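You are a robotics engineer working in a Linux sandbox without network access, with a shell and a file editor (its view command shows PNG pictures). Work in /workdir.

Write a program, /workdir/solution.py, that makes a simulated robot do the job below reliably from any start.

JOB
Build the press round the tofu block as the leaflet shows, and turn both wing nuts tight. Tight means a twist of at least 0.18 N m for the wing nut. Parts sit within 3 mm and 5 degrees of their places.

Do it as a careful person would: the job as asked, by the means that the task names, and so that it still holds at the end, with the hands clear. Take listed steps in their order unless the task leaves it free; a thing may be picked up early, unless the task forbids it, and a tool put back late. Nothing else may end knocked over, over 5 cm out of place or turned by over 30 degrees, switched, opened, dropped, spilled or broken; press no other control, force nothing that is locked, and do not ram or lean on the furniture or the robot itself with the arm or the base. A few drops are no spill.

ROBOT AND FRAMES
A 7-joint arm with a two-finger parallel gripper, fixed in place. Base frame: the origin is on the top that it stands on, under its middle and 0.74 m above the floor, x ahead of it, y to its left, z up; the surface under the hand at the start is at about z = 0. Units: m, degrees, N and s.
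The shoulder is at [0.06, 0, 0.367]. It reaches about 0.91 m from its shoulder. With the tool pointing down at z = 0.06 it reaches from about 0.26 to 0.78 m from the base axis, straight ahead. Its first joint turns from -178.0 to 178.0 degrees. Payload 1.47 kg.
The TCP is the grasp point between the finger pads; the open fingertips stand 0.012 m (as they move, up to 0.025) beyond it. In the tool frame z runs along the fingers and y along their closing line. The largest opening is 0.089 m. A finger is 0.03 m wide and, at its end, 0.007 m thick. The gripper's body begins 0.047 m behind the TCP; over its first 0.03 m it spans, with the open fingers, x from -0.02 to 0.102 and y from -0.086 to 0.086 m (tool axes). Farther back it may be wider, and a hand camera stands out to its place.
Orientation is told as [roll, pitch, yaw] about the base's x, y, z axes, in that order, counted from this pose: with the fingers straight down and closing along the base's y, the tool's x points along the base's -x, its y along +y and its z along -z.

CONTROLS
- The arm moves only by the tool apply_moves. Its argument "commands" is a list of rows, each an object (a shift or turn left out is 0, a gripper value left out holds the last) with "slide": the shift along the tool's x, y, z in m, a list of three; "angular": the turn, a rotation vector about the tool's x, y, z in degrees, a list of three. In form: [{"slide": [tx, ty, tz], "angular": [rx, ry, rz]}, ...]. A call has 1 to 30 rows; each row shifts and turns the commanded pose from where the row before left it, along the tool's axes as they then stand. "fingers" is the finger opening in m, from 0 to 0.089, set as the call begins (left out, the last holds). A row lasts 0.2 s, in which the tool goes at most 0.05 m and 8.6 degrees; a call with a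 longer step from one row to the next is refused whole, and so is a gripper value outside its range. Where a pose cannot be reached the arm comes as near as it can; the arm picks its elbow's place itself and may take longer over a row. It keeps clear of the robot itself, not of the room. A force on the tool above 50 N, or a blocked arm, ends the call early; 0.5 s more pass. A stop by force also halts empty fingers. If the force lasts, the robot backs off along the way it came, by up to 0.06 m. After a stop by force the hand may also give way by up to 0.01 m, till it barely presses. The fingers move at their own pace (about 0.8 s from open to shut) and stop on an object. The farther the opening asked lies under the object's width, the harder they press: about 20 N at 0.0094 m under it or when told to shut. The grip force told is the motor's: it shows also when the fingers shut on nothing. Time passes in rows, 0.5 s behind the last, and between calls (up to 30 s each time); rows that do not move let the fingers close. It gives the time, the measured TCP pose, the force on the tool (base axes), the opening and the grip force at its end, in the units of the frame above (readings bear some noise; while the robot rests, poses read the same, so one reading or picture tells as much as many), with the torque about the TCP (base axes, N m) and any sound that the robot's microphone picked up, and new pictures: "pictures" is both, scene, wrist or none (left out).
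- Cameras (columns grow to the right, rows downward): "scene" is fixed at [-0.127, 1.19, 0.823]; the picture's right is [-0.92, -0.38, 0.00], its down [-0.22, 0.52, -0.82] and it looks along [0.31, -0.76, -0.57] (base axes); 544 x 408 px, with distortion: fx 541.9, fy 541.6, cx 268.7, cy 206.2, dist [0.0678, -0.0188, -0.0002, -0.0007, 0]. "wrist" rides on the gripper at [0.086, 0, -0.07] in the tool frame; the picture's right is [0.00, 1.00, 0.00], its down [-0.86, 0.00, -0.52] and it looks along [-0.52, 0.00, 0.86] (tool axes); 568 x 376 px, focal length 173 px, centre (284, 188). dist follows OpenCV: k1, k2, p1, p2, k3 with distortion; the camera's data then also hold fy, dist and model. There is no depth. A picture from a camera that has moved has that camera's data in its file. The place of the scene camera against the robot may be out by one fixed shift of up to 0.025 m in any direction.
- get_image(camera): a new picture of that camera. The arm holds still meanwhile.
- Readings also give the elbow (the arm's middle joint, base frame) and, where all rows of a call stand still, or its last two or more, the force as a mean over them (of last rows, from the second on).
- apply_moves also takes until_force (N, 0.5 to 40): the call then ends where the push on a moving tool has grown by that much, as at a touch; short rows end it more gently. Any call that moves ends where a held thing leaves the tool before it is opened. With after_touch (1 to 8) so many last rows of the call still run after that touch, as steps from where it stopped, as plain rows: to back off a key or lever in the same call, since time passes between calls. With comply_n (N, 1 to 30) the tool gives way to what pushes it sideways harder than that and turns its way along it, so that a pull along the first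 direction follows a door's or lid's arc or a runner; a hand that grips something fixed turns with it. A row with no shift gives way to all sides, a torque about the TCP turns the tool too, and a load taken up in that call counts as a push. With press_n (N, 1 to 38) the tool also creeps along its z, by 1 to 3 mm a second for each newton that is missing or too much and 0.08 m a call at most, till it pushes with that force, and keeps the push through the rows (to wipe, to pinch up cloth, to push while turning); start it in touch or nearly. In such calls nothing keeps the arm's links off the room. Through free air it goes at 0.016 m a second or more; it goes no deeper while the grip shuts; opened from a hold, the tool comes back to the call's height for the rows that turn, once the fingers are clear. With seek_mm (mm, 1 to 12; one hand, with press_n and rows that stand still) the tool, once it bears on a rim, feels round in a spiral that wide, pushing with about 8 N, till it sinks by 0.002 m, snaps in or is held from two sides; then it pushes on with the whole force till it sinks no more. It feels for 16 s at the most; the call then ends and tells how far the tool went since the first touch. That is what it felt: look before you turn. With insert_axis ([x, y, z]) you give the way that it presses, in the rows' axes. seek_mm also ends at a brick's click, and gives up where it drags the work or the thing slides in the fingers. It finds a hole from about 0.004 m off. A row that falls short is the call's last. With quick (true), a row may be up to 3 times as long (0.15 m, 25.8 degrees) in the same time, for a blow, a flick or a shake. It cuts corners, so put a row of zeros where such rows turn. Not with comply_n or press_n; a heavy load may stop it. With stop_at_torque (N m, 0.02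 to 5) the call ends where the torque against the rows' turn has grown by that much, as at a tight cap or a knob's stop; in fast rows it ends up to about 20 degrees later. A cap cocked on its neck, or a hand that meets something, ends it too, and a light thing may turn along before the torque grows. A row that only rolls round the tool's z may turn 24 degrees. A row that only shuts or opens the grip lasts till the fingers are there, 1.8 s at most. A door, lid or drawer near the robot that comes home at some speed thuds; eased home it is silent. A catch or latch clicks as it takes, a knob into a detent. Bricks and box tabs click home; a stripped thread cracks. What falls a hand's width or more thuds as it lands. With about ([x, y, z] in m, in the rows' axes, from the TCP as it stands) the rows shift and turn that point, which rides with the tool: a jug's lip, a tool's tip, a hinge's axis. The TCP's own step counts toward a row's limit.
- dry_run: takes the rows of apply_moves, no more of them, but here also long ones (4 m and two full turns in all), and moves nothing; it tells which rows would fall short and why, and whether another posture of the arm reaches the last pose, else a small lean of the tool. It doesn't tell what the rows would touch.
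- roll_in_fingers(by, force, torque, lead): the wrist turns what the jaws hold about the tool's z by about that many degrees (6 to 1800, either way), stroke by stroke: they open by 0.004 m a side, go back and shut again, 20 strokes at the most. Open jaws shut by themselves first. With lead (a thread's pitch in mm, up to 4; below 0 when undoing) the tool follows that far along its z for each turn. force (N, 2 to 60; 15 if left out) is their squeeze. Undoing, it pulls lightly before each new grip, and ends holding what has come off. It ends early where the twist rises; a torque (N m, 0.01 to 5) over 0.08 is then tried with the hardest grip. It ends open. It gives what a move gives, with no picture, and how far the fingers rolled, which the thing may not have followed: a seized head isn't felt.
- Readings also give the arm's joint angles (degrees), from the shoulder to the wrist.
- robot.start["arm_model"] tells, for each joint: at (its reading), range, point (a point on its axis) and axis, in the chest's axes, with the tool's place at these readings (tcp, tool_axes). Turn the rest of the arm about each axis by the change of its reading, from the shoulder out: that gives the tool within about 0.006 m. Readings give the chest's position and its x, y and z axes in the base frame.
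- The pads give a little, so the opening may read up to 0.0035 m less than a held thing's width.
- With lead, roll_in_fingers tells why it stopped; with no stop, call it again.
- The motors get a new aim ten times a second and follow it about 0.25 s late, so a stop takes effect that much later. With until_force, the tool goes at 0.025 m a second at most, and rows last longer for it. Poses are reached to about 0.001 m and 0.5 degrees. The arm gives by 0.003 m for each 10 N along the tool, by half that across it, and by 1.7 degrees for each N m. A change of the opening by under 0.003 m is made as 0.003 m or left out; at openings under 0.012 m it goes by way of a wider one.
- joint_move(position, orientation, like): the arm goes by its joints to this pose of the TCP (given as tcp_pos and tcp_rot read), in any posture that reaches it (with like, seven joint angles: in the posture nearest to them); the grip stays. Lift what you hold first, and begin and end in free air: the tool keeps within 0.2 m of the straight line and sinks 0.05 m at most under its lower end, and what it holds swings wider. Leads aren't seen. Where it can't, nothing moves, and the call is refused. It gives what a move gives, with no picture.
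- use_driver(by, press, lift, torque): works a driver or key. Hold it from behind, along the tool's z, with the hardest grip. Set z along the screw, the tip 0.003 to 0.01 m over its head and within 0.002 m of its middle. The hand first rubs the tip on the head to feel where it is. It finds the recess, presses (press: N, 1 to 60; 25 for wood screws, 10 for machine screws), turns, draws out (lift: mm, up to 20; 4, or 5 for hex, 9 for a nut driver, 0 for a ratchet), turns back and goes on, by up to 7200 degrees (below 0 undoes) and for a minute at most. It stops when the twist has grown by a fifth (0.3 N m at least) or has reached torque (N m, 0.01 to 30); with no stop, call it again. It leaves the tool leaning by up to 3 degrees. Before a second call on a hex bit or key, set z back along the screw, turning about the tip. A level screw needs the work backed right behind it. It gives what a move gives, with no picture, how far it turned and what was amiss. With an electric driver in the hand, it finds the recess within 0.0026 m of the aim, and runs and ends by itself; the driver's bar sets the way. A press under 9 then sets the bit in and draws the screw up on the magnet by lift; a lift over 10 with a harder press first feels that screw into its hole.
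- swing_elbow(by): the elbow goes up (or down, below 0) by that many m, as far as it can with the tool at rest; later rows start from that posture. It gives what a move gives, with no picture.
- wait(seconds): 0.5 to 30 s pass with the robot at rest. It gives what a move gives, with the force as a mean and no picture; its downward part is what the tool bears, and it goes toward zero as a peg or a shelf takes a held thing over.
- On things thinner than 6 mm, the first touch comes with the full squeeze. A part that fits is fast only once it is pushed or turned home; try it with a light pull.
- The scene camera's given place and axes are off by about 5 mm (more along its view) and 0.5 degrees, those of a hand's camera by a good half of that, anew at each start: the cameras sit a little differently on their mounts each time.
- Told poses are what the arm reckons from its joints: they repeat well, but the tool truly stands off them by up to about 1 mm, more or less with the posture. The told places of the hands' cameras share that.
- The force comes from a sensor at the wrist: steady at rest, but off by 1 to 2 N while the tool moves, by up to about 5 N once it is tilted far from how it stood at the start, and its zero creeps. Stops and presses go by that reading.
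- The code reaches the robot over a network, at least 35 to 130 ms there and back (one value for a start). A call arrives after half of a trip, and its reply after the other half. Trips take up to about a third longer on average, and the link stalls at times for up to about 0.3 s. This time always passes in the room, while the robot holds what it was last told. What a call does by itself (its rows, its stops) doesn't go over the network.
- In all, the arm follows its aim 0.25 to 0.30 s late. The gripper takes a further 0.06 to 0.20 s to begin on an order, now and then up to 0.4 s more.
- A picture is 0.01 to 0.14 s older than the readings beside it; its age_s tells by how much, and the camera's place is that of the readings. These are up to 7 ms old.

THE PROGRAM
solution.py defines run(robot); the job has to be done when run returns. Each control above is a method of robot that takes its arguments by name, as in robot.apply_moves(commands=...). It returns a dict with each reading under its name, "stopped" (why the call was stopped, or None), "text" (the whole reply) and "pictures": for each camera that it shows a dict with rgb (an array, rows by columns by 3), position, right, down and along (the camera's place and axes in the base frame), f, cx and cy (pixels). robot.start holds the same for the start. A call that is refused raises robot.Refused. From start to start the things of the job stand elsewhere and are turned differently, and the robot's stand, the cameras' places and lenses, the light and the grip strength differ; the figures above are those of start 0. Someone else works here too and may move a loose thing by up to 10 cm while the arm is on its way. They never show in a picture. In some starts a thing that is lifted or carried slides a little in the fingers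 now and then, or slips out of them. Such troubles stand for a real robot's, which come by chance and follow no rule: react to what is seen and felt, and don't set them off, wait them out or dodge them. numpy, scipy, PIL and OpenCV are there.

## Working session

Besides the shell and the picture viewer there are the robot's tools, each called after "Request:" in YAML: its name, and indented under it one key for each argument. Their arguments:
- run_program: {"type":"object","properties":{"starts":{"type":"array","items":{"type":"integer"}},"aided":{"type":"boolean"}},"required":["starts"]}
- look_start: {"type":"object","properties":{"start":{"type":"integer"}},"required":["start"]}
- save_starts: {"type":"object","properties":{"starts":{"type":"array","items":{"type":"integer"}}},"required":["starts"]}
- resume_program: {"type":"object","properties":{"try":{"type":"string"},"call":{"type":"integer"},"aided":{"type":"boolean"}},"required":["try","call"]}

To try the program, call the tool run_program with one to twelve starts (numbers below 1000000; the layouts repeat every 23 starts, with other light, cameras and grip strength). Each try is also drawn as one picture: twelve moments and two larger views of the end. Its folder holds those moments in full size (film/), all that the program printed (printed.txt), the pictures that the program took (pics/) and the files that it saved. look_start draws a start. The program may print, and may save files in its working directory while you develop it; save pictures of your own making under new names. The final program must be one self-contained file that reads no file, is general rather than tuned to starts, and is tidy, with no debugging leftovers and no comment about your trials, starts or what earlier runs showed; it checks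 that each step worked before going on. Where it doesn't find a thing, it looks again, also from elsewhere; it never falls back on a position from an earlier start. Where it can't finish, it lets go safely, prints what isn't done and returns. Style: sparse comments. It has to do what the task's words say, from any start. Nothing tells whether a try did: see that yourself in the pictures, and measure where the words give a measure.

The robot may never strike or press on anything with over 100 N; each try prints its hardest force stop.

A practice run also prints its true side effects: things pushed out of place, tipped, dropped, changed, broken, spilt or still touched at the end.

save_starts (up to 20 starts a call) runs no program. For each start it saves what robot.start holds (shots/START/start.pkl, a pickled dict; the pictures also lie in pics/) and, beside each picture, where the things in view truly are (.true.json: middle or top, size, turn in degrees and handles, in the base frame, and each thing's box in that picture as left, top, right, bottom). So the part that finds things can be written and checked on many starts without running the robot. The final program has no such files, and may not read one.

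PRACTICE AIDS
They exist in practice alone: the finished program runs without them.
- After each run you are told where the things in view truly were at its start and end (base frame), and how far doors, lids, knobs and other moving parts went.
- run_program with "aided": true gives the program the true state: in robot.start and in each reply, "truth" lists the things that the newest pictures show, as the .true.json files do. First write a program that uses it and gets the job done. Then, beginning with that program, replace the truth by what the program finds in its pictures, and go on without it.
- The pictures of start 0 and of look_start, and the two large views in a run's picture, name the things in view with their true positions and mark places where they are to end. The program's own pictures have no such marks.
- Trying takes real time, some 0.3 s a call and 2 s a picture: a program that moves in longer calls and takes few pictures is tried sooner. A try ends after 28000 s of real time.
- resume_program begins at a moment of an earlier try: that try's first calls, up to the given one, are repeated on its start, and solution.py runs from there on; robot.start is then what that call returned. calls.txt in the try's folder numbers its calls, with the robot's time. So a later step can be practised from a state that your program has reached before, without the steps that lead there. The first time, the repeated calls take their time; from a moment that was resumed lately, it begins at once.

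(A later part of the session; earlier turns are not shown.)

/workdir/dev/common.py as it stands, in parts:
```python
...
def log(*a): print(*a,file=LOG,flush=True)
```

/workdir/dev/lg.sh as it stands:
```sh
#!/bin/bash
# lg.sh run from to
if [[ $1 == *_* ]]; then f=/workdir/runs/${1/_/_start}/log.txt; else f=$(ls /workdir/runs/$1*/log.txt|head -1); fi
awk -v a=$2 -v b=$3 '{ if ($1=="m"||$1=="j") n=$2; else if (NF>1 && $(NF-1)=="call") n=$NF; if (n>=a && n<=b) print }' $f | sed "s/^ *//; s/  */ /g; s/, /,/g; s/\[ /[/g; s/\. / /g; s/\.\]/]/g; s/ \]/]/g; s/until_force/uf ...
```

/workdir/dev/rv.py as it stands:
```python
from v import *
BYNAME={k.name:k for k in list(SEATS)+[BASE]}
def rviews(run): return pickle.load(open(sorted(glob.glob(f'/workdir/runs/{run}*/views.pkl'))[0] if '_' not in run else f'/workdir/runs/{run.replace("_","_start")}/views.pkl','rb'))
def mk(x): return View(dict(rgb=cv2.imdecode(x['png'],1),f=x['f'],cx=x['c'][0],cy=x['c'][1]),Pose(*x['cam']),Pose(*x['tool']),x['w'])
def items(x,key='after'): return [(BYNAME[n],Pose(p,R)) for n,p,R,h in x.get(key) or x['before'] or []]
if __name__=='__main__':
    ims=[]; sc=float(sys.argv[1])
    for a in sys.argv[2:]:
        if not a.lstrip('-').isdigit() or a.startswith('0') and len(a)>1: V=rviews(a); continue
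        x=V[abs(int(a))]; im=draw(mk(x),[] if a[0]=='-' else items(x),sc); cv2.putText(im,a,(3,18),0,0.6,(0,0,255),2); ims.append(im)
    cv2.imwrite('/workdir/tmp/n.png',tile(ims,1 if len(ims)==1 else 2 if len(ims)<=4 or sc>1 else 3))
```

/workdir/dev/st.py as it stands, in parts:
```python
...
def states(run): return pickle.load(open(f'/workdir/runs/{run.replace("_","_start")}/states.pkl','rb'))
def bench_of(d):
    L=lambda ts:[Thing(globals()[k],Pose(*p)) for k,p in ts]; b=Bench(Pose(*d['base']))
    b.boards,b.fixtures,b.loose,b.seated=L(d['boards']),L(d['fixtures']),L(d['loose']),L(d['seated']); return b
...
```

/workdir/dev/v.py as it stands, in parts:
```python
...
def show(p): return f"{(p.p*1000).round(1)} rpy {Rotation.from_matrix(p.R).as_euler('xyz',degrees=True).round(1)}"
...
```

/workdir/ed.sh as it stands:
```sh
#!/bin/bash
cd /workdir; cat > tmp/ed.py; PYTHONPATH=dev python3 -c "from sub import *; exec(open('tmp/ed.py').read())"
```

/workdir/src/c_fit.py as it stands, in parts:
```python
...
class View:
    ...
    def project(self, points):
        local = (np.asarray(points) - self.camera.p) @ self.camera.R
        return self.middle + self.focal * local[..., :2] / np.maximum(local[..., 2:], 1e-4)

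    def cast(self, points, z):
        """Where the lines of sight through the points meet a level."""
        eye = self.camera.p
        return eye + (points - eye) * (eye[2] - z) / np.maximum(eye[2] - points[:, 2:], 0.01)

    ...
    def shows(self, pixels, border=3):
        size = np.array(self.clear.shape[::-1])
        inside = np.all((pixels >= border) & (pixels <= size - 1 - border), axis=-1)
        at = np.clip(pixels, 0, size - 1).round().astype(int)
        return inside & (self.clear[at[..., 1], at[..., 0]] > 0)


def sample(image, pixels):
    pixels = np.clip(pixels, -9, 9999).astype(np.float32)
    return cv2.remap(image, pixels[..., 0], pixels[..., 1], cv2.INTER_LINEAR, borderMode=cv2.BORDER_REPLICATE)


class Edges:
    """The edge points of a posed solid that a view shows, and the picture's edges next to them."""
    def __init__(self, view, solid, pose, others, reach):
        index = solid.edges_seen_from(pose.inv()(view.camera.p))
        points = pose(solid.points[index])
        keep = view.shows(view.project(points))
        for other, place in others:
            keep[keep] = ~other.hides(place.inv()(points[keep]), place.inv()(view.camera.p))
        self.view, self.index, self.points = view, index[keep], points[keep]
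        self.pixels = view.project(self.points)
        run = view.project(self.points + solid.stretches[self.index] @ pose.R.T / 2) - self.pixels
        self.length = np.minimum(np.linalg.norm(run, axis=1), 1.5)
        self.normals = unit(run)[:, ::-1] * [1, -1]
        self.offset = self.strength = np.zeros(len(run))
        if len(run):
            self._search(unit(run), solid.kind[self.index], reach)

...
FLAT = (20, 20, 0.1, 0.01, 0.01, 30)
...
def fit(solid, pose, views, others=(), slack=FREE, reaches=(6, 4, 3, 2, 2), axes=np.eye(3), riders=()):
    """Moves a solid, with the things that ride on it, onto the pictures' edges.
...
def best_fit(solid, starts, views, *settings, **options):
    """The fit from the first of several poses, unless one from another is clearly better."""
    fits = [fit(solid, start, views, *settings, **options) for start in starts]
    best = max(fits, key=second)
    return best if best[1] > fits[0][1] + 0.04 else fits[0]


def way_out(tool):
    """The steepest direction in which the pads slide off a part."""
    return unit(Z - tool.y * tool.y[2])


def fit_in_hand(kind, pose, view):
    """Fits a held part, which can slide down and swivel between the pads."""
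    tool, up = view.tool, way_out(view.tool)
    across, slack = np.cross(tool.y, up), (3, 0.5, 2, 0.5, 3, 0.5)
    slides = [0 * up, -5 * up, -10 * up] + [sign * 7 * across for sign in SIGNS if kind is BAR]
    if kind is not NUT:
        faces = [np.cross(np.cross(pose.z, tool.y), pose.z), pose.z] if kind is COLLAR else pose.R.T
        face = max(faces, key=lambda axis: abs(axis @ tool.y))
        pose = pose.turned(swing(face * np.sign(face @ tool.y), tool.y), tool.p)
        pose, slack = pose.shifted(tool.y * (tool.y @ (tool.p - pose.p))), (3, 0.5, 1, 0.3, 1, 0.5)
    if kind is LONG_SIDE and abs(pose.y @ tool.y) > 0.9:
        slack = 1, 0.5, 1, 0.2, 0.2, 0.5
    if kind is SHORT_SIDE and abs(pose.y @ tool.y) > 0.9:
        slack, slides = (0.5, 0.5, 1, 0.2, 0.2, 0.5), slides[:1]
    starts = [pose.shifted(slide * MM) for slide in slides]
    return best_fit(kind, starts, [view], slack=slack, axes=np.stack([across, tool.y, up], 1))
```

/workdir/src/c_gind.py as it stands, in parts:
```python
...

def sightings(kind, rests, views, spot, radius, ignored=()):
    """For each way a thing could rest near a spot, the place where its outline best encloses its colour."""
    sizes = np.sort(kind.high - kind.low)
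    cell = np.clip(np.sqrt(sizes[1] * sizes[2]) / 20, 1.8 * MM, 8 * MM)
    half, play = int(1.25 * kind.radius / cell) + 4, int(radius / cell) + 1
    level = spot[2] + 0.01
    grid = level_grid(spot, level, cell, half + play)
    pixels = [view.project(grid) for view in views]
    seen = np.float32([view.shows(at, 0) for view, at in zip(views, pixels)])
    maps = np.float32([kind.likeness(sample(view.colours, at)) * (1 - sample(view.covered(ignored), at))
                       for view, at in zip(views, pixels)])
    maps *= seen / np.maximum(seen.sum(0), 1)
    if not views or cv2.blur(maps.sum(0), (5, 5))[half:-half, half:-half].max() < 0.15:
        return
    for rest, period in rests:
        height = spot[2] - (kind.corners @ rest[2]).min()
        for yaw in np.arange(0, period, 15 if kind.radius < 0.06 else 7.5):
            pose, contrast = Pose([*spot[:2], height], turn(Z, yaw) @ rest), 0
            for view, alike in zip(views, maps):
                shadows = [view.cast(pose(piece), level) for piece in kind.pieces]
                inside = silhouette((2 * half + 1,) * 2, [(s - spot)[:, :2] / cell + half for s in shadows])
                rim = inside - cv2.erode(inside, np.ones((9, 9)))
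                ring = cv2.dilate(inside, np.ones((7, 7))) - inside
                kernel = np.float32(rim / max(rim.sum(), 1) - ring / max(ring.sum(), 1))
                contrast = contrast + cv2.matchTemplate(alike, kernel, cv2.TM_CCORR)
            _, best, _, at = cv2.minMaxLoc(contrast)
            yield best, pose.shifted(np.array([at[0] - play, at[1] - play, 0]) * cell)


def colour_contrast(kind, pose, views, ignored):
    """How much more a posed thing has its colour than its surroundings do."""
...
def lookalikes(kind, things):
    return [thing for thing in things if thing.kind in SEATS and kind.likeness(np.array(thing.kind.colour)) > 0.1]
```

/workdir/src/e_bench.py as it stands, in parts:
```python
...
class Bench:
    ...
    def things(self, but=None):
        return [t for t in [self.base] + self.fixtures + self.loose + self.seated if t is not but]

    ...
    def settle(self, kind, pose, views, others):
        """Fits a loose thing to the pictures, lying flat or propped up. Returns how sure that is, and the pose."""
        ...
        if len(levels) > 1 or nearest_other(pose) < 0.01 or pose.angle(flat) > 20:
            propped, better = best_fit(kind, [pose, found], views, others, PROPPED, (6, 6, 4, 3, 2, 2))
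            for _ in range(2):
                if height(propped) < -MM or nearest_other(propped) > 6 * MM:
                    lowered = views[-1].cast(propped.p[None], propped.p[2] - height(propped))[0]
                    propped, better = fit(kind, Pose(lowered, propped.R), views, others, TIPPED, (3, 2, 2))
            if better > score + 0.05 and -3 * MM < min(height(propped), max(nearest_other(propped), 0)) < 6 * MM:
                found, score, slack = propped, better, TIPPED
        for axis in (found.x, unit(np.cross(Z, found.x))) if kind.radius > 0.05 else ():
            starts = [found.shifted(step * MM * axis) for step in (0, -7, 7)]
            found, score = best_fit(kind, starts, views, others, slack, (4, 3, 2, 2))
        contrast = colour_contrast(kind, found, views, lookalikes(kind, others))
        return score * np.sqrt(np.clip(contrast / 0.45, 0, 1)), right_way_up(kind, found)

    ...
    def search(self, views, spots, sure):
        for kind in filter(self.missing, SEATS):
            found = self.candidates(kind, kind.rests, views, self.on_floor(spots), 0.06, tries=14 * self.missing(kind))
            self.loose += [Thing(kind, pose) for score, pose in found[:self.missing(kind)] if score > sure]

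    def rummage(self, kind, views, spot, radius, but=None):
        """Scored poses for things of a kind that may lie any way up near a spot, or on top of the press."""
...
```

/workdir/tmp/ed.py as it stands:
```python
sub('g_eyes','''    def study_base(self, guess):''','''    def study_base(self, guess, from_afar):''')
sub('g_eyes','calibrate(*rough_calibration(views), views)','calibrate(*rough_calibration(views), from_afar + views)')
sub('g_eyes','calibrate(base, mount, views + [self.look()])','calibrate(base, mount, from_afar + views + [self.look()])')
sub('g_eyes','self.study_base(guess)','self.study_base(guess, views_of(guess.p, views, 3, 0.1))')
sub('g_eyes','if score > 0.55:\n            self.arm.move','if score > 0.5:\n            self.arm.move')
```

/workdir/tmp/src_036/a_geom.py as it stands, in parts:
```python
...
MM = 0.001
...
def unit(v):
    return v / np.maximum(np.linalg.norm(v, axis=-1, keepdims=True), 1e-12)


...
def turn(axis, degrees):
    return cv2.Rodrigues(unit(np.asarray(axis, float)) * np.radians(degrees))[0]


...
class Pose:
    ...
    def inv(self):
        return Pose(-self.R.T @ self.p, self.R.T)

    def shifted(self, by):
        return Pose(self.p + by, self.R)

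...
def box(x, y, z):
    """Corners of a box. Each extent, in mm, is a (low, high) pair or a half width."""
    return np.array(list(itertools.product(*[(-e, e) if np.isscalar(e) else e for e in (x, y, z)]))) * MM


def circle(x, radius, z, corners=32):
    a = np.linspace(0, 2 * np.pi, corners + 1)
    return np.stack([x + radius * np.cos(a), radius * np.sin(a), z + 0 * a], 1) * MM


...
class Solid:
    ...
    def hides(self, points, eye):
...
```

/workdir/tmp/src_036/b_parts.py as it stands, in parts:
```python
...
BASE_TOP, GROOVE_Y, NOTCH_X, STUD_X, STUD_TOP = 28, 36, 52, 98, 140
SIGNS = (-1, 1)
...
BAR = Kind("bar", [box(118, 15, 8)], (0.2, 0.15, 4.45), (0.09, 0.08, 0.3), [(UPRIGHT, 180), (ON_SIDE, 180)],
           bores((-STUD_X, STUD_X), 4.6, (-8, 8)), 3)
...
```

View /workdir/tmp/n.png

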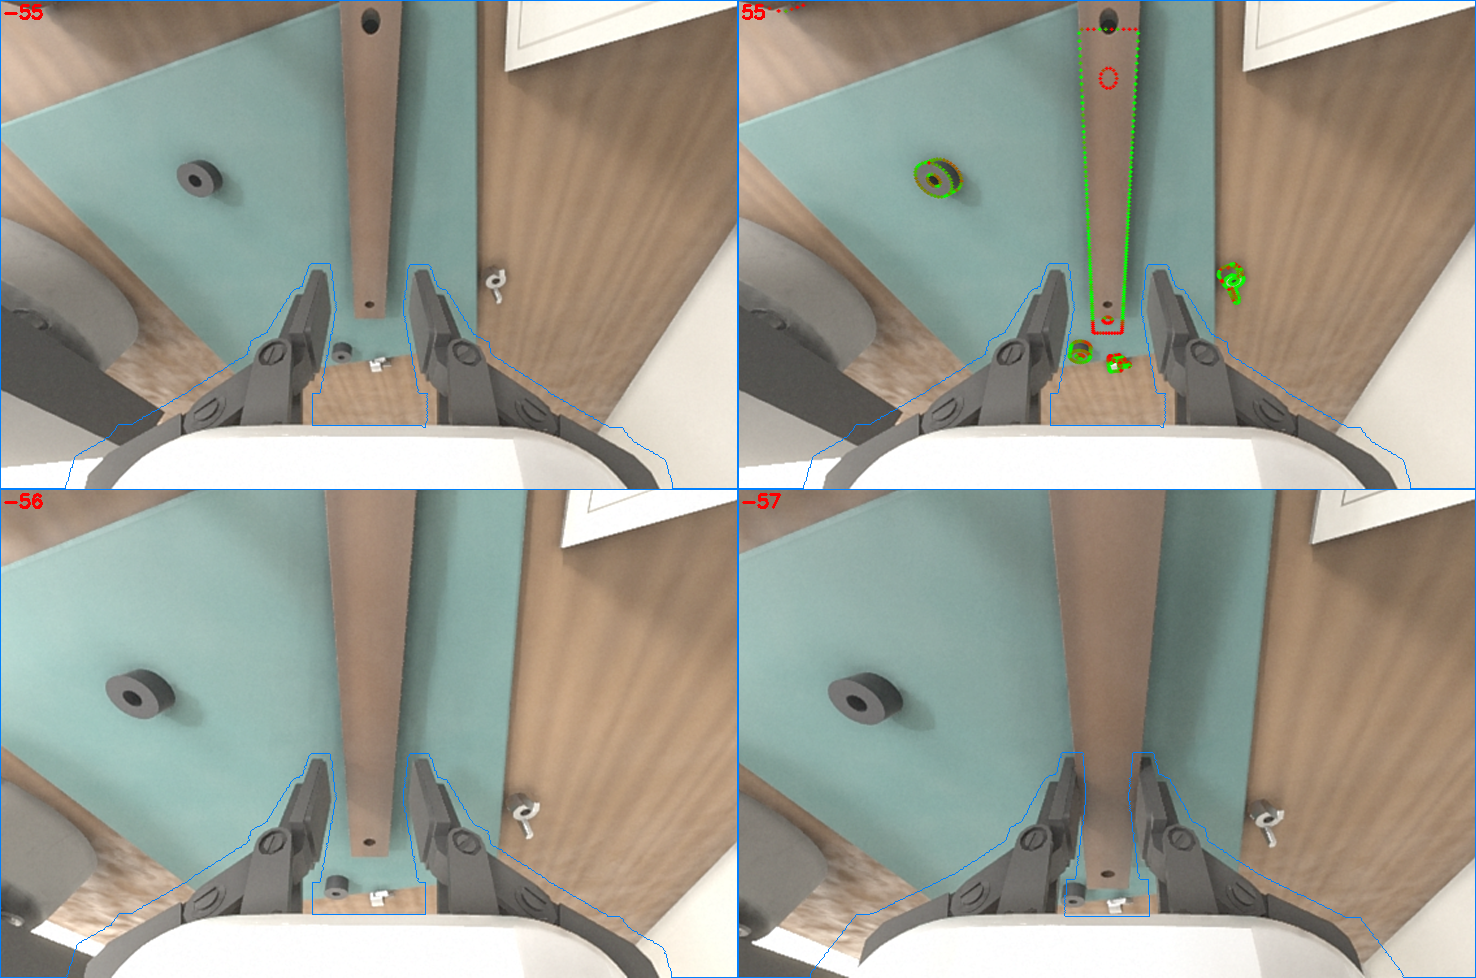

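```bash
cd /workdir; export OMP_NUM_THREADS=1 OPENBLAS_NUM_THREADS=1; cat dev/sub.py; cat > dev/t40.py <<'E'
from rv import *
def dark(pose,views,shifts):
    tot=np.zeros((2,len(shifts))); W=np.zeros((2,len(shifts)))
    for view in views:
        face=8*np.sign(pose.inv()(view.camera.p)[2])
        for i,x in enumerate((-STUD_X,STUD_X)):
            inner,outer=(view.project(pose(circle(x,r,face,8)+shifts[:,None,None]*X)) for r in (2,9))
            d=np.sort(sample(view.colours[...,2],outer),1)[:,1]-sample(view.colours[...,2],inner).mean(1)
            area=np.array([cv2.contourArea(np.float32(o)) for o in outer])*view.shows(outer).all(1)/4
            if len(shifts)==1: print(f'   {d[0]:.2f}/{area[0]:.0f}',end='')
            w=np.minimum(area,15); tot[i]+=w*d; W[i]+=w
    return tot,W
for run in '038_5','038_0','038_8','038_12','038_16':
    V=rviews(run)
    print(run)
    for i,x in enumerate(V):
        T=[t for t in x['truth'] or [] if t['name']=='press bar']
        if T and T[0]['tilt'] in(0,180) and (i<16 and i%3==0 or run=='038_5' and i>64 and i%4==0):
            t=T[0]; p=Pose(t['centre'],turn(Z,t['yaw'])); v=mk(x)
            if i<12: continue
            print(i,(p.p*1000).round(),f'{np.linalg.norm(v.camera.p-p.p):.2f}',end=''); dark(p,[v],np.zeros(1)); print('  cc',round(colour_contrast(BAR,p,[v],[]),2),'fit',round(fit(BAR,p,[v],slack=FLAT)[1],2))
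E
cd dev; python3 t40.py
```

```text
def sub(f,a,b):
    f='/workdir/'+(f if '/' in f else f'src/{f}.py'); s=open(f).read(); assert s.count(a)==1,(f,a,s.count(a)); open(f,'w').write(s.replace(a,b))
def cut(f,a,b,new):
    "replace from marker a up to (not including) marker b"
    f='/workdir/'+(f if '/' in f else f'src/{f}.py'); s=open(f).read(); assert s.count(a)==1,(f,a,s.count(a)); i=s.index(a); j=s.index(b,i+1) if b else len(s); open(f,'w').write(s[:i]+new+s[j:])
038_5
12 [  19. -391.   18.] 0.72   -0.03/0   -0.52/0  cc 0.0 fit 0.0
15 [  19. -391.   18.] 0.26   -0.41/0   0.82/56  cc 0.58 fit 0.88
84 [ 286. -175.    8.] 0.38   0.72/23   0.07/0  cc -0.02 fit 0.72
88 [ 286. -175.    8.] 0.41   0.55/7   0.75/13  cc -0.15 fit 0.81
92 [ 286. -175.    8.] 0.52   -0.11/3   0.34/9  cc 0.12 fit 0.56
96 [ 286. -175.    8.] 0.53   0.00/0   -0.90/0  cc -0.28 fit 0.91
100 [ 286. -175.    8.] 0.24   0.00/0   0.00/0  cc 0.0 fit 0.0
104 [ 286. -175.    8.] 0.47   -0.62/2   0.23/9  cc 0.1 fit 0.48
108 [ 286. -175.    8.] 0.62   -0.25/3   0.09/3  cc 0.04 fit 0.61
112 [ 286. -175.    8.] 0.46   0.68/21   0.52/22  cc 0.26 fit 0.6
116 [ 286. -175.    8.] 0.49   0.63/24   0.24/14  cc 0.1 fit 0.78
120 [ 286. -175.    8.] 0.25   0.00/0   0.00/0  cc 0.0 fit 0.0
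124 [ 286. -175.    8.] 0.52   -0.74/4   0.40/13  cc 0.02 fit 0.7
128 [ 286. -175.    8.] 0.52   0.00/0   -0.61/0  cc -0.29 fit 0.87
132 [ 286. -175.    8.] 0.29   0.00/0   0.00/0  cc 0.0 fit 0.0
136 [ 286. -175.    8.] 0.38   -0.07/0   0.78/35  cc -0.14 fit 0.84
038_0
038_8
12 [411. -33.  18.] 0.74   -0.10/0   -0.23/0  cc 0.0 fit 0.0
15 [411. -33.  18.] 0.21   -0.03/0   0.00/0  cc 0.0 fit 0.0
038_12
12 [404.  31.  18.] 0.72   -0.18/0   0.02/0  cc 0.0 fit 0.0
15 [404.  31.  18.] 0.19   -0.69/0   0.00/0  cc 0.0 fit 0.0
038_16
12 [413. -30.  18.] 0.77   -0.07/0   -0.20/0  cc -0.02 fit 0.0
15 [413. -30.  18.] 0.29   0.17/0   0.47/37  cc 0.68 fit 0.85
```

```bash
cd /workdir/dev; python3 rv.py 1.3 038_5 -84 -88 -112 -136; cd ..; grep -n 'look_round\|= recog' runs/038_start5/log.txt | tail -52 | cut -c1-60,120-160 | head -40
```

```text
247:   = recognise 0.9543 short side [ 570.  -422.4   37. ]  tilt 0 v43
249:   = recognise 0.8426 short side [ 570.  -422.7   37. ] 0.0 tilt 0 v44
290:   = recognise 0.8061 lid [-179.7 -238.8   30.9] rpy [-1
292:   = recognise 0.7773 lid [-179.4 -239.3   30.7] rpy [ 0
329:   = recognise 0.7151 bar [  -2.8 -385.    18. ] rpy [ - 0 v55
331:   = recognise 0.6461 bar [  -3.1 -385.3   18.1] rpy [   0 v56
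369:  > look_round [ 0.2862 -0.3166  0.1156] call 243
387:   = recognise 0.3604 bar [ 415.6 -346.    15. ] rpy [90 16 v65
393:  > look_round [ 0.4156 -0.346   0.015 ] call 252
412:  > look_round [ 0.2638 -0.4014  0.018 ] call 257
430:   = recognise 0.4322 bar [ 426.2 -296.3   22.5] rpy [-7 90 v70
435:   = recognise 0.3566 bar [ 411.8 -300.     8. ] rpy [ 0 v71
441:  > look_round [ 0.4118 -0.3     0.008 ] call 270
460:  > look_round [ 0.2687 -0.4025  0.008 ] call 275
478:   = recognise 0.607 bar [ 334.3 -287.5   95.5] rpy [-88v76
483:   = recognise 0.5177 bar [ 337.8 -286.6  100.2] rpy [ - 90 v77
485:   = recognise 0.4982 bar [ 336.4 -286.6   98.3] rpy [   v78
521:  > look_round [ 0.2865 -0.1684  0.008 ] call 309
539:   = recognise 0.394 bar [ 212.8 -352.8  125.2] rpy [-29lt 180 v84
543:   = recognise 0.3014 bar [ 182.4 -362.3   77.9] rpy [-2ilt 180 v85
547:   = recognise 0.3326 bar [ 148.8 -346.1    8. ] rpy [  ilt 180 v86
558:  > look_round [ 0.1488 -0.3461  0.008 ] call 328
576:   = recognise 0.5537 bar [  12.1 -477.2   22. ] rpy [78 180 v90
581:   = recognise 0.3653 bar [ -18.5 -478.6   27.1] rpy [86 180 v91
586:   = recognise 0.3497 bar [  -3.3 -480.2   19.9] rpy [89 180 v92
588:   = recognise 0.3133 bar [  -8.6 -480.7   14.9] rpy [90 180 v93
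604:  > look_round [-0.0089 -0.4811 -0.0094] call 355
622:   = recognise 0.4327 bar [ 141.2 -371.2   22.6] rpy [-1ilt 180 v97
627:   = recognise 0.3662 bar [ 144.5 -369.3   12.6] rpy [-1ilt 180 v98
632:   = recognise 0.3123 bar [ 145.  -369.9    8. ] rpy [-0 180 v99
634:   = recognise 0.4152 bar [ 144.8 -365.     9.6] rpy [-4 180 v100
643:  > look_round [ 0.1448 -0.365   0.0096] call 376
661:   = recognise 0.3925 bar [  85.4 -477.4   23.3] rpy [81 180 v103
669:  > look_round [ 0.0854 -0.4774  0.0233] call 387
689:   = recognise 0.3183 bar [ -28.  -625.2   93.1] rpy [-6ilt 180 v107
695:  > look_round [-0.028  -0.6252  0.0931] call 398
711:  > look_round [ 0.2865 -0.3184 -0.    ] call 406
723:  > look_round [ 0.5912 -0.3118 -0.    ] call 411
746:  > look_round [ 0.6045 -0.4639  0.038 ] call 420
759:  > look_round [ 0.2865 -0.3184 -0.    ] call 425
```

View /workdir/tmp/n.png

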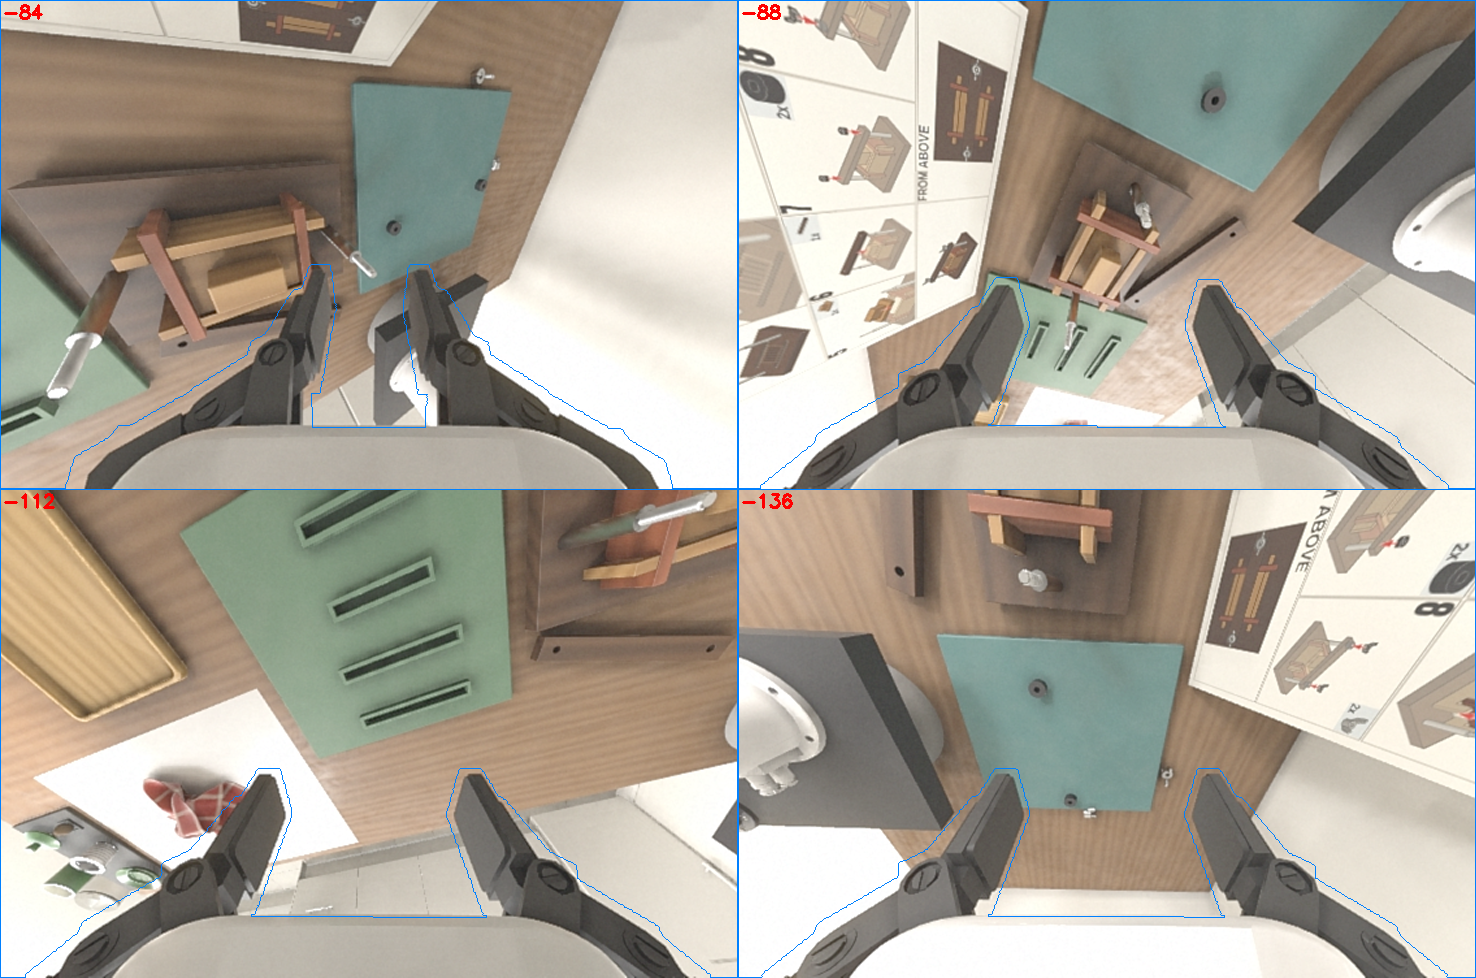

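```bash
cd /workdir; export OMP_NUM_THREADS=1 OPENBLAS_NUM_THREADS=1; cp -r src tmp/src_038; ./ed.sh <<'E'
sub('c_fit','''        points = pose(solid.points[index])
        keep = view.shows(view.project(points))
        for other, place in others:
            keep[keep] = ~other.hides(place.inv()(points[keep]), place.inv()(view.camera.p))
''','''        points = pose(solid.points[index])
        keep = view.sees(points, others)
''')
sub('c_fit','''        return inside & (self.clear[at[..., 1], at[..., 0]] > 0)
''','''        return inside & (self.clear[at[..., 1], at[..., 0]] > 0)

    def sees(self, points, things):
        """Which of the points are in the picture and not hidden by the things."""
        seen = self.shows(self.project(points))
        for kind, pose in things:
            seen[seen] = ~kind.hides(pose.inv()(points[seen]), pose.inv()(self.camera.p))
        return seen
''')
sub('c_fit','''def way_out(tool):''','''def by_bores(pose, views, others=()):
    """Slides the bar along its length till its bores lie on dark spots. Returns the pose, and how dark they are."""
    shifts = np.arange(-45, 46)[:, None] * MM * X
    total, weight = 0.3, 3
    for view, x in itertools.product(views, (-STUD_X, STUD_X)):
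        face = np.copysign(8, pose.inv()(view.camera.p)[2])
        inner, outer = (pose(circle(x, radius, face, 8) + shifts[:, None]) for radius in (2, 9))
        within, around = (sample(view.colours, view.project(ring))[..., 2] for ring in (inner, outer))
        size = np.prod(np.ptp(view.project(inner), axis=1), axis=1)
        worth = np.minimum(4 * size, 15) * view.sees(inner[:, 0], others)
        total, weight = total + worth * np.clip(np.sort(around)[:, 1] - within.mean(1), 0, 1), weight + worth
    best = np.argmax(total / weight - 2 * np.abs(shifts[:, 0]))
    return pose @ Pose(shifts[best]), (total / weight)[best]


def way_out(tool):''')
sub('c_fit','''    slides = [0 * up, -5 * up, -10 * up] + [sign * 7 * across for sign in SIGNS if kind is BAR]
''','''    slides = [0 * up, -5 * up, -10 * up]
''')
sub('c_fit','''    starts = [pose.shifted(slide * MM) for slide in slides]
    return''','''    starts = [pose.shifted(slide * MM) for slide in slides]
    if kind is BAR:
        starts = [by_bores(start, [view])[0] for start in starts]
    return''')
sub('c_gind','''def sightings(kind''','''def dark_spots(tone):
    ring = np.uint8(np.abs(np.hypot(*np.mgrid[-2:3, -2:3]) - 2) < 0.5)
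    return cv2.dilate(np.clip(cv2.erode(tone, ring) - tone, 0, 0.4), np.ones((3, 3)))


def sightings(kind''')
sub('c_gind','''    maps *= seen / np.maximum(seen.sum(0), 1)
    if not views or cv2.blur(maps.sum(0), (5, 5))[half:-half, half:-half].max() < 0.15:
        return
''','''    seen /= np.maximum(seen.sum(0), 1)
    maps *= seen
    if not views or cv2.blur(maps.sum(0), (5, 5))[half:-half, half:-half].max() < 0.15:
        return
    spots = seen * [dark_spots(sample(view.colours, at)[..., 2]) for view, at in zip(views, pixels)]
''')
sub('c_gind','''            for view, alike in zip(views, maps):''','''            for view, alike, dark in zip(views, maps, spots):''')
sub('c_gind','''                contrast = contrast + cv2.matchTemplate(alike, kernel, cv2.TM_CCORR)
''','''                contrast = contrast + cv2.matchTemplate(alike, kernel, cv2.TM_CCORR)
                if kind is BAR:
                    mouths = pose(box(STUD_X, (0,), (np.copysign(8, pose.inv()(view.camera.p)[2]),)))
                    for x, y in np.clip((view.cast(mouths, level) - spot)[:, :2] / cell + half, 0, 2 * half):
                        contrast = contrast + dark[round(y):, round(x):][:2 * play + 1, :2 * play + 1]
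''')
sub('e_bench','''        for axis in (found.x, unit(np.cross(Z, found.x))) if kind.radius > 0.05 else ():
            starts = [found.shifted(step * MM * axis) for step in (0, -7, 7)]
            found, score = best_fit(kind, starts, views, others, slack, (4, 3, 2, 2))
        contrast = colour_contrast(kind, found, views, lookalikes(kind, others))
''','''        for axis in (unit(np.cross(Z, found.x)), found.x)[:1 + (kind is not BAR)] if kind.radius > 0.05 else ():
            starts = [found.shifted(step * MM * axis) for step in (0, -7, 7)]
            found, score = best_fit(kind, starts, views, others, slack, (4, 3, 2, 2))
        if kind is BAR:
            found, contrast = by_bores(found, views, others)
            found, score = fit(kind, found, views, others, slack, (3, 2, 2))
        else:
            contrast = colour_contrast(kind, found, views, lookalikes(kind, others))
''')
E
cat > dev/t41.py <<'E'
from rv import *
from st import *
import time
S=states('038_5'); V=rviews('038_5')
b=bench_of(S[(213,'approach')]); bar=[t for t in b.loose if t.kind is BAR][0]
for vs in [55],[55,56],[56]:
    s,p=b.settle(BAR,bar.pose,[mk(V[i]) for i in vs],b.things(bar)); print(vs,round(s,2),show(p))
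for i in 57,58,59:
    v=mk(V[i]); p=v.tool@Pose(*V[i]['in_hand']); q,s=fit_in_hand(BAR,p,v); t=[t for t in V[i]['truth'] if t['name']=='press bar'][0]; print(i,round(s,2),((q.p-t['centre'])*1000).round(1),by_bores(q,[v])[1])
b.loose.remove(bar)
for vs,spot in ([63,64],(0.286,-0.317,0)),([66,67],(0.4156,-0.346,0)),([68,69],(0.2638,-0.4014,0)),([82,83],(0.2865,-0.168,0)),([88,89],(0.1488,-0.346,0)),([110,111],(0.2865,-0.318,0)),([94,95],(0,-0.48,0)):
    t0=time.time(); t=[t for t in V[vs[0]]['truth'] if t['name']=='press bar']
    f=b.rummage(BAR,[mk(V[i]) for i in vs],np.array(spot),0.16)
    print(vs,[(x['centre'],x['yaw'],x['tilt']) for x in t],round(time.time()-t0))
    for s,p in f[:3]: print('    ',round(s,2),show(p))
E
cd dev; python3 t41.py
```

```text
[55] 0.88 [  18.  -390.2   18. ] rpy [ -0.    0.  166.2]
[55, 56] 0.84 [  19.  -390.7   18.1] rpy [  0.   -0.  166.3]
[56] 0.94 [  18.3 -390.7   18. ] rpy [ -0.    0.  166.3]
57 0.92 [-0.3 -0.  -0.3] 0.5826890627543132
58 0.87 [-1.   0.3 -0.2] 0.5409419695536296
59 0.79 [-1.3  1.   0.4] 0.6044519106547038
[63, 64] [([0.31, -0.319, 0.127], 176.0, 16)] 50
     0.78 [ 311.2 -318.   127.3] rpy [  3.3 -15.7  -3.5]
[66, 67] [([0.31, -0.319, 0.127], 176.0, 16)] 48
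[68, 69] [([0.31, -0.319, 0.127], 176.0, 16)] 48
     0.57 [ 311.2 -312.3  116.6] rpy [  5.7 -32.5 -13.5]
[82, 83] [([0.286, -0.175, 0.008], 160.0, 180)] 60
     0.62 [ 285.5 -174.1    9.3] rpy [ -3.2   0.5 160. ]
[88, 89] [([0.286, -0.175, 0.008], 160.0, 180)] 46
     0.36 [ 272.5 -195.3    8. ] rpy [ -0.   0. -34.]
[110, 111] [([0.286, -0.175, 0.008], 160.0, 180)] 57
     0.73 [ 284.9 -174.4    8. ] rpy [ -0.    0.  -19.9]
[94, 95] [([0.286, -0.175, 0.008], 160.0, 180)] 13
     0.32 [  11.7 -487.8   12.8] rpy [ 4.5 -0.7  0.8]
```

```bash
cd /workdir; dev/lg.sh 038_3 78 125 170 | grep -v 'travel' | grep -v '^m \(9\|10\|11\)' | head -60; cd dev; python3 rv.py 1.3 038_3 -31 -32 39 -40
```

```text
m 78 10 [-5 5.4 48] {uf: 6} [267.9 622.2 109.3] [-0.1,-0.1,-90.2] w 22.0 g 0.1 F [0.5,0.0,0.4] T [0.0,0.06,-0.01] 
= recognise 0.8127 long side [267.8 621.6 41] rpy [0 -0 -90.2] TRUE d [0.8 -0.4 -0] yaw -92.0 tilt 0 v22
> reach_for long side [267.8 621.6 41] rpy [0 -0 -90.2]  call 79
m 80 2 [-0.1 -0.2 6] {fingers: 0.022} [267.3 622.2 102.8] [-0.1,-0.2,-90.2] w 22.0 g 0.0 F [0.2,0.0,0.4] T [-0.01,0.02,-0.01] 
m 81 11 [0 0 20.1] {uf: 4} [267.5 621.6 83] [-0.1,-0.2,-90.2] w 22.0 g 0.0 F [0.0,0.0,0.5] T [0.0,0.0,-0.01] 
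> take long side [267.8 621.6 41] rpy [0 -0 -90.2]  call 81
m 82 1 [0 0 0] {fingers: 0.0} [268 621.7 83.1] [0.0,-0.2,-90.7] w 10.1 g 27.5 F [1.5,-0.1,0.5] T [0.08,0.01,-0.27] 
m 83 5 [0 0 -16] {uf: 15} [267.6 622.3 98.8] [-0.1,-0.2,-90.2] w 10.1 g 28.0 F [0.0,-0.4,-0.1] T [0.06,-0.01,-0.01] 
= inspect_grip 0.7465 vs grasp [-0.3 -0.7 0.2] rpy [0.1 0.1 1.3] TRUE d [0.8 0.4 0.1] yaw -90.0 tilt 0 v23
> line_up [0 -36 51] rpy [0 0 180] call 84
m 85 5 [0 0 -74] {} [267.7 621.1 171.1] [-0.1,-0.1,-90.3] w 0.0 g 21.2 F [0.0,-0.3,0.2] T [0.03,0.0,-0.01] stopped in row 5: the held thing left the tool; the commande
j 86 [332 320 173] [50 6 -0 139 0 36 -38] [-0 0 0 -0 -0 0 0] w 0.0 g 21.2 
! inspect_grip Lost("the long side isnt in the fingers")
! line_up Lost("the long side isnt in the fingers")
! attempt Lost("the long side isnt in the fingers")
> recover long side [266.8 622.4 57.1] rpy [0 -0.1 -88.9] call 87
m 88 1 [0 0 0] {fingers: 0.022} [331.1 320.1 172.9] [-0.1,-0.3,-92.4] w 22.0 g 0.0 F [0.4,0.2,0.3] T [-0.03,0.07,-0.01] 
m 89 3 [-0.1 -0.1 -37.3] {} [331.3 320.2 210.6] [-0.1,-0.2,-92.4] w 22.0 g 0.1 F [0.0,-0.3,0.7] T [0.05,0.0,-0.01] 
> look_round [0.3234 0.3581 0.1217] call 90
> look_at [0.3234 0.3581 0.1217] -80 call 90
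j 91 [288 393 250] [65 3 -5 127 0 50 86] [-10 0 10 0 -1 -0 0] w 88.9 g 0.1 
> look_at [0.3234 0.3581 0.1217] 80 call 92
j 93 [367 334 250] [42 3 5 127 -0 50 -86] [-1 0 1 -0 0 0 0] w 88.9 g 0.0 
long side [192.8 621 41.1] rpy [-0 -0 -90.3]
short side [335.5 620.4 42.4] rpy [2.3 0.9 -90.3]
short side [410.5 620.1 42.3] rpy [2.8 0.8 -89.9]
lid [223.6 -23.3 30] rpy [-0 0 89.5]
collar [292.2 -35.8 16] rpy [-0 -0 -3.4]
collar [340 113.3 16] rpy [0 -0 -3.3]
wing nut [346.1 -161.5 9] rpy [92.3 2.4 -168.5]
wing nut [382.1 -45.8 19] rpy [86.1 -9.4 -46.7]
bar [483.3 -18.7 18] rpy [10.1 -2.9 106.6]
> look_round [0.2992 0.4712 0.0941] call 94
> look_at [0.2992 0.4712 0.0941] -80 call 94
j 95 [256 496 250] [66 17 3 109 -1 54 86] [-2 0 2 -0 -1 0 0] w 88.9 g 0.0 
> look_at [0.2992 0.4712 0.0941] 80 call 96
j 97 [344 452 250] [53 17 5 109 -2 54 -84] [-3 0 4 0 -1 -0 1] w 88.9 g 0.1 
long side [192.8 621 41.1] rpy [-0 -0 -90.3]
short side [335.5 620.4 42.4] rpy [2.3 0.9 -90.3]
short side [410.5 620.1 42.3] rpy [2.8 0.8 -89.9]
lid [223.6 -23.3 30] rpy [-0 0 89.5]
collar [292.2 -35.8 16] rpy [-0 -0 -3.4]
collar [340 113.3 16] rpy [0 -0 -3.3]
wing nut [346.1 -161.5 9] rpy [92.3 2.4 -168.5]
wing nut [382.1 -45.8 19] rpy [86.1 -9.4 -46.7]
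bar [483.3 -18.7 18] rpy [10.1 -2.9 106.6]
long side [294.3 628.1 31.9] rpy [104.9 3.3 89.9]
> find long side call 98
> attempt long side [192.8 621 41.1] rpy [-0 -0 -90.3] call 98
> approach long side [192.8 621 41.1] rpy [-0 -0 -90.3]  call 98
j 99 [192 621 196] [78 40 -1 82 0 58 -12] [-0 0 1 -0 -0 -0 0] w 88.9 g 0.1 
= recognise 0.8741 long side [193.1 624.1 41] rpy [0 -0 -90.3] TRUE d [1.1 0.1 -0] yaw -92.0 tilt 0 v29
= recognise 0.851 long side [193 624 41] rpy [0 -0 -90.3] TRUE d [1 -0 0] yaw -92.0 tilt 0 v30
> reach_for long side [193 624 41] rpy [0 -0 -90.3]  call 103
> take long side [193 624 41] rpy [0 -0 -90.3]  call 105
= inspect_grip 0.7979 vs grasp [-0.1 -0.8 -0.3] rpy [0.1 -0 1.3] TRUE d [0.4 -0.5 -0.6] yaw -90.0 tilt 0 v31
> line_up [0 36 51] rpy [0 0 180] call 108
j 110 [260 321 173] [46 -1 12 147 1 34 -30] [3 -0 -3 0 0 -0 -0] w 10.1 g 28.1 
= inspect_grip 0.8303 vs grasp [-0.1 -0.3 -0.3] rpy [0.1 -0 1.4] TRUE d [0.3 -0.8 0.1] yaw -92.0 tilt 0 v32
= track_base 0.7055 [294.6 322.2 0] rpy [-0 0 88.6] TRUE d [0.6 1.2 -70] yaw -93.0 tilt 0
```

View /workdir/tmp/n.png

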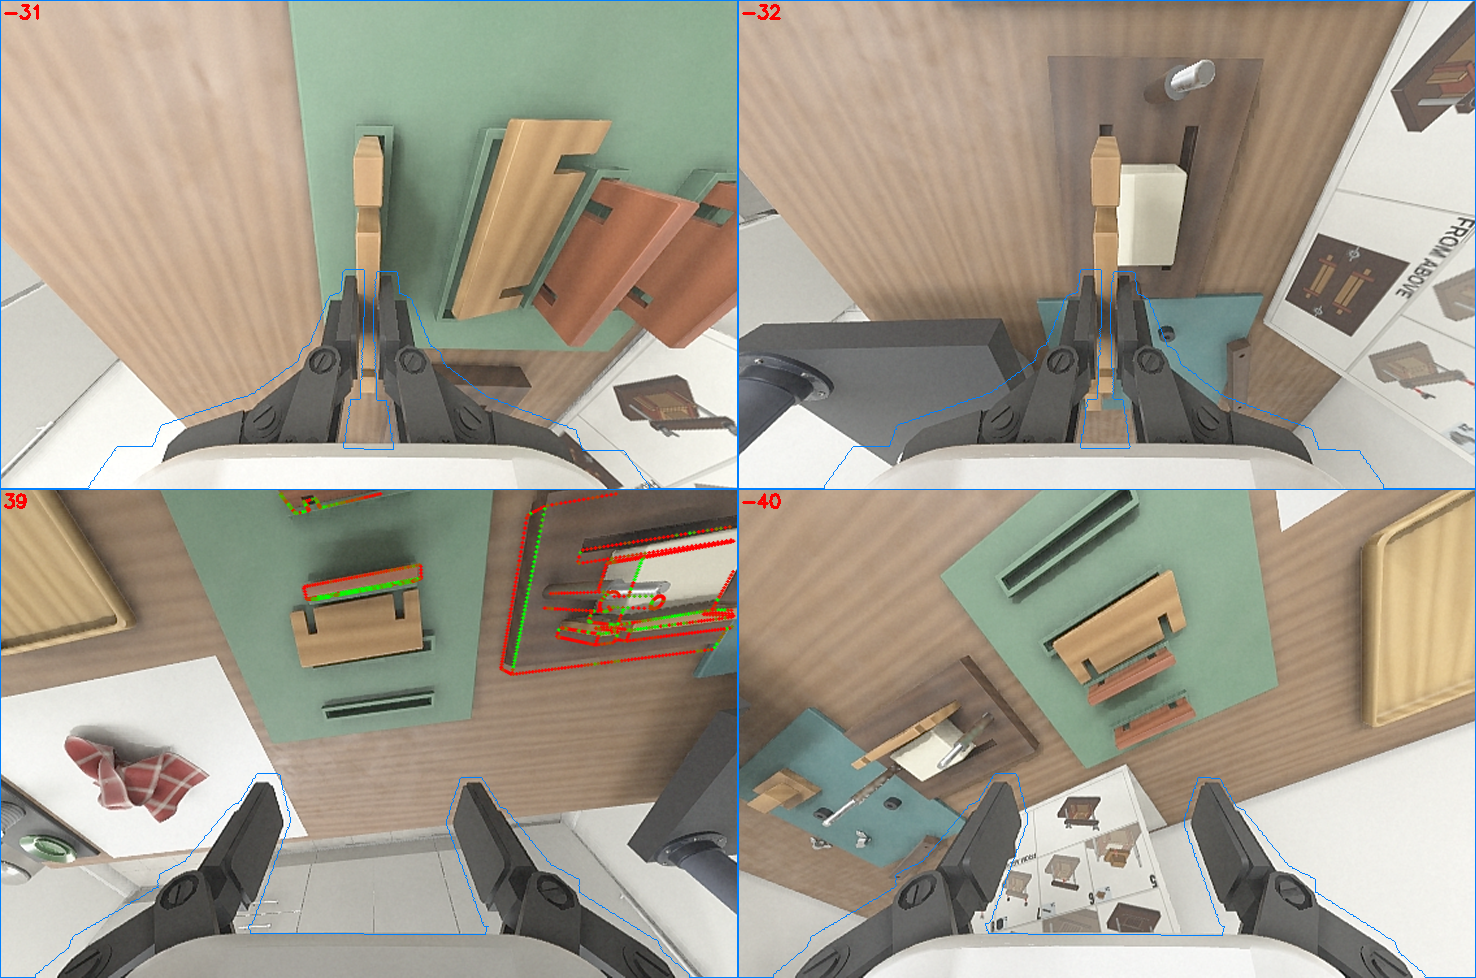

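```bash
cd /workdir; cat > dev/slips.py <<'E'
import glob,re,collections,sys
T=collections.Counter(); L=collections.Counter()
for f in sorted(glob.glob('/workdir/runs/*/log.txt')):
    if f[14:17]<sys.argv[1]: continue
    k=None; t0=0; t=0; n=0
    for l in open(f):
        m=re.search(r' t ([\d.]+) ',l); tp=t
        if m: t=float(m[1])
        m=re.match(r' *> take (\w+)',l)
        if m: k=m[1]; T[k]+=1; t0=t; n+=1
        if 'left the tool' in l and l.split()[0] in 'mj' and 'fingers' not in l: L[k]+=1; print(f[14:-8],k,'take#',n,l.split()[0],f'{t-t0:.1f}s after take',end=' | ')
print(); print({k:(L[k],T[k]) for k in T})
E
python3 dev/slips.py 000
```

```text
013_start9 tofu take# 2 m 20.0s after take | 013_start9 tofu take# 10 m 21.8s after take | 016_start9 tofu take# 1 m 7.6s after take | 020_start5 None take# 0 m 727.9s after take | 025_start0 short take# 7 j 10.9s after take | 025_start0 short take# 9 m 9.1s after take | 025_start0 short take# 10 m 10.8s after take | 025_start2 short take# 5 j 11.0s after take | 025_start3 tofu take# 1 j 21.2s after take | 025_start3 tofu take# 2 m 15.6s after take | 025_start7 wing take# 10 m 32.1s after take | 025_start9 tofu take# 1 m 13.6s after take | 025_start9 tofu take# 1 m 15.5s after take | 025_start9 tofu take# 1 m 17.0s after take | 025_start9 long take# 3 j 11.0s after take | 030_start1 tofu take# 1 m 22.1s after take | 030_start1 wing take# 13 m 35.2s after take | 030_start2 tofu take# 1 m 17.0s after take | 030_start2 long take# 2 m 7.8s after take | 030_start2 collar take# 11 m 33.7s after take | 030_start4 tofu take# 1 m 14.0s after take | 030_start4 wing take# 13 m 11.0s after take | 034_start12 tofu take# 1 m 17.6s after take | 034_start12 tofu take# 1 m 18.9s after take | 034_start12 tofu take# 2 m 11.0s after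 take | 034_start12 tofu take# 2 m 12.1s after take | 034_start12 tofu take# 3 m 11.6s after take | 034_start12 tofu take# 4 m 10.1s after take | 034_start12 tofu take# 4 m 13.8s after take | 034_start13 tofu take# 1 m 8.0s after take | 034_start13 tofu take# 1 m 10.4s after take | 034_start17 tofu take# 1 j 20.4s after take | 034_start17 long take# 3 j 7.7s after take | 034_start17 long take# 5 j 7.3s after take | 034_start22 wing take# 12 j 10.0s after take | 034_start22 wing take# 13 m 5.8s after take | 038_start0 wing take# 10 m 17.9s after take | 038_start0 wing take# 12 j 6.6s after take | 038_start0 wing take# 15 m 3.7s after take | 038_start3 long take# 2 m 4.4s after take | 038_start8 collar take# 8 m 4.1s after take | 038_start8 collar take# 9 j 6.1s after take | 038_start8 wing take# 12 j 11.0s after take | 
{'tofu': (21, 54), 'long': (5, 61), 'short': (4, 48), 'lid': (0, 26), 'bar': (0, 21), 'collar': (3, 35), 'wing': (9, 84)}
```

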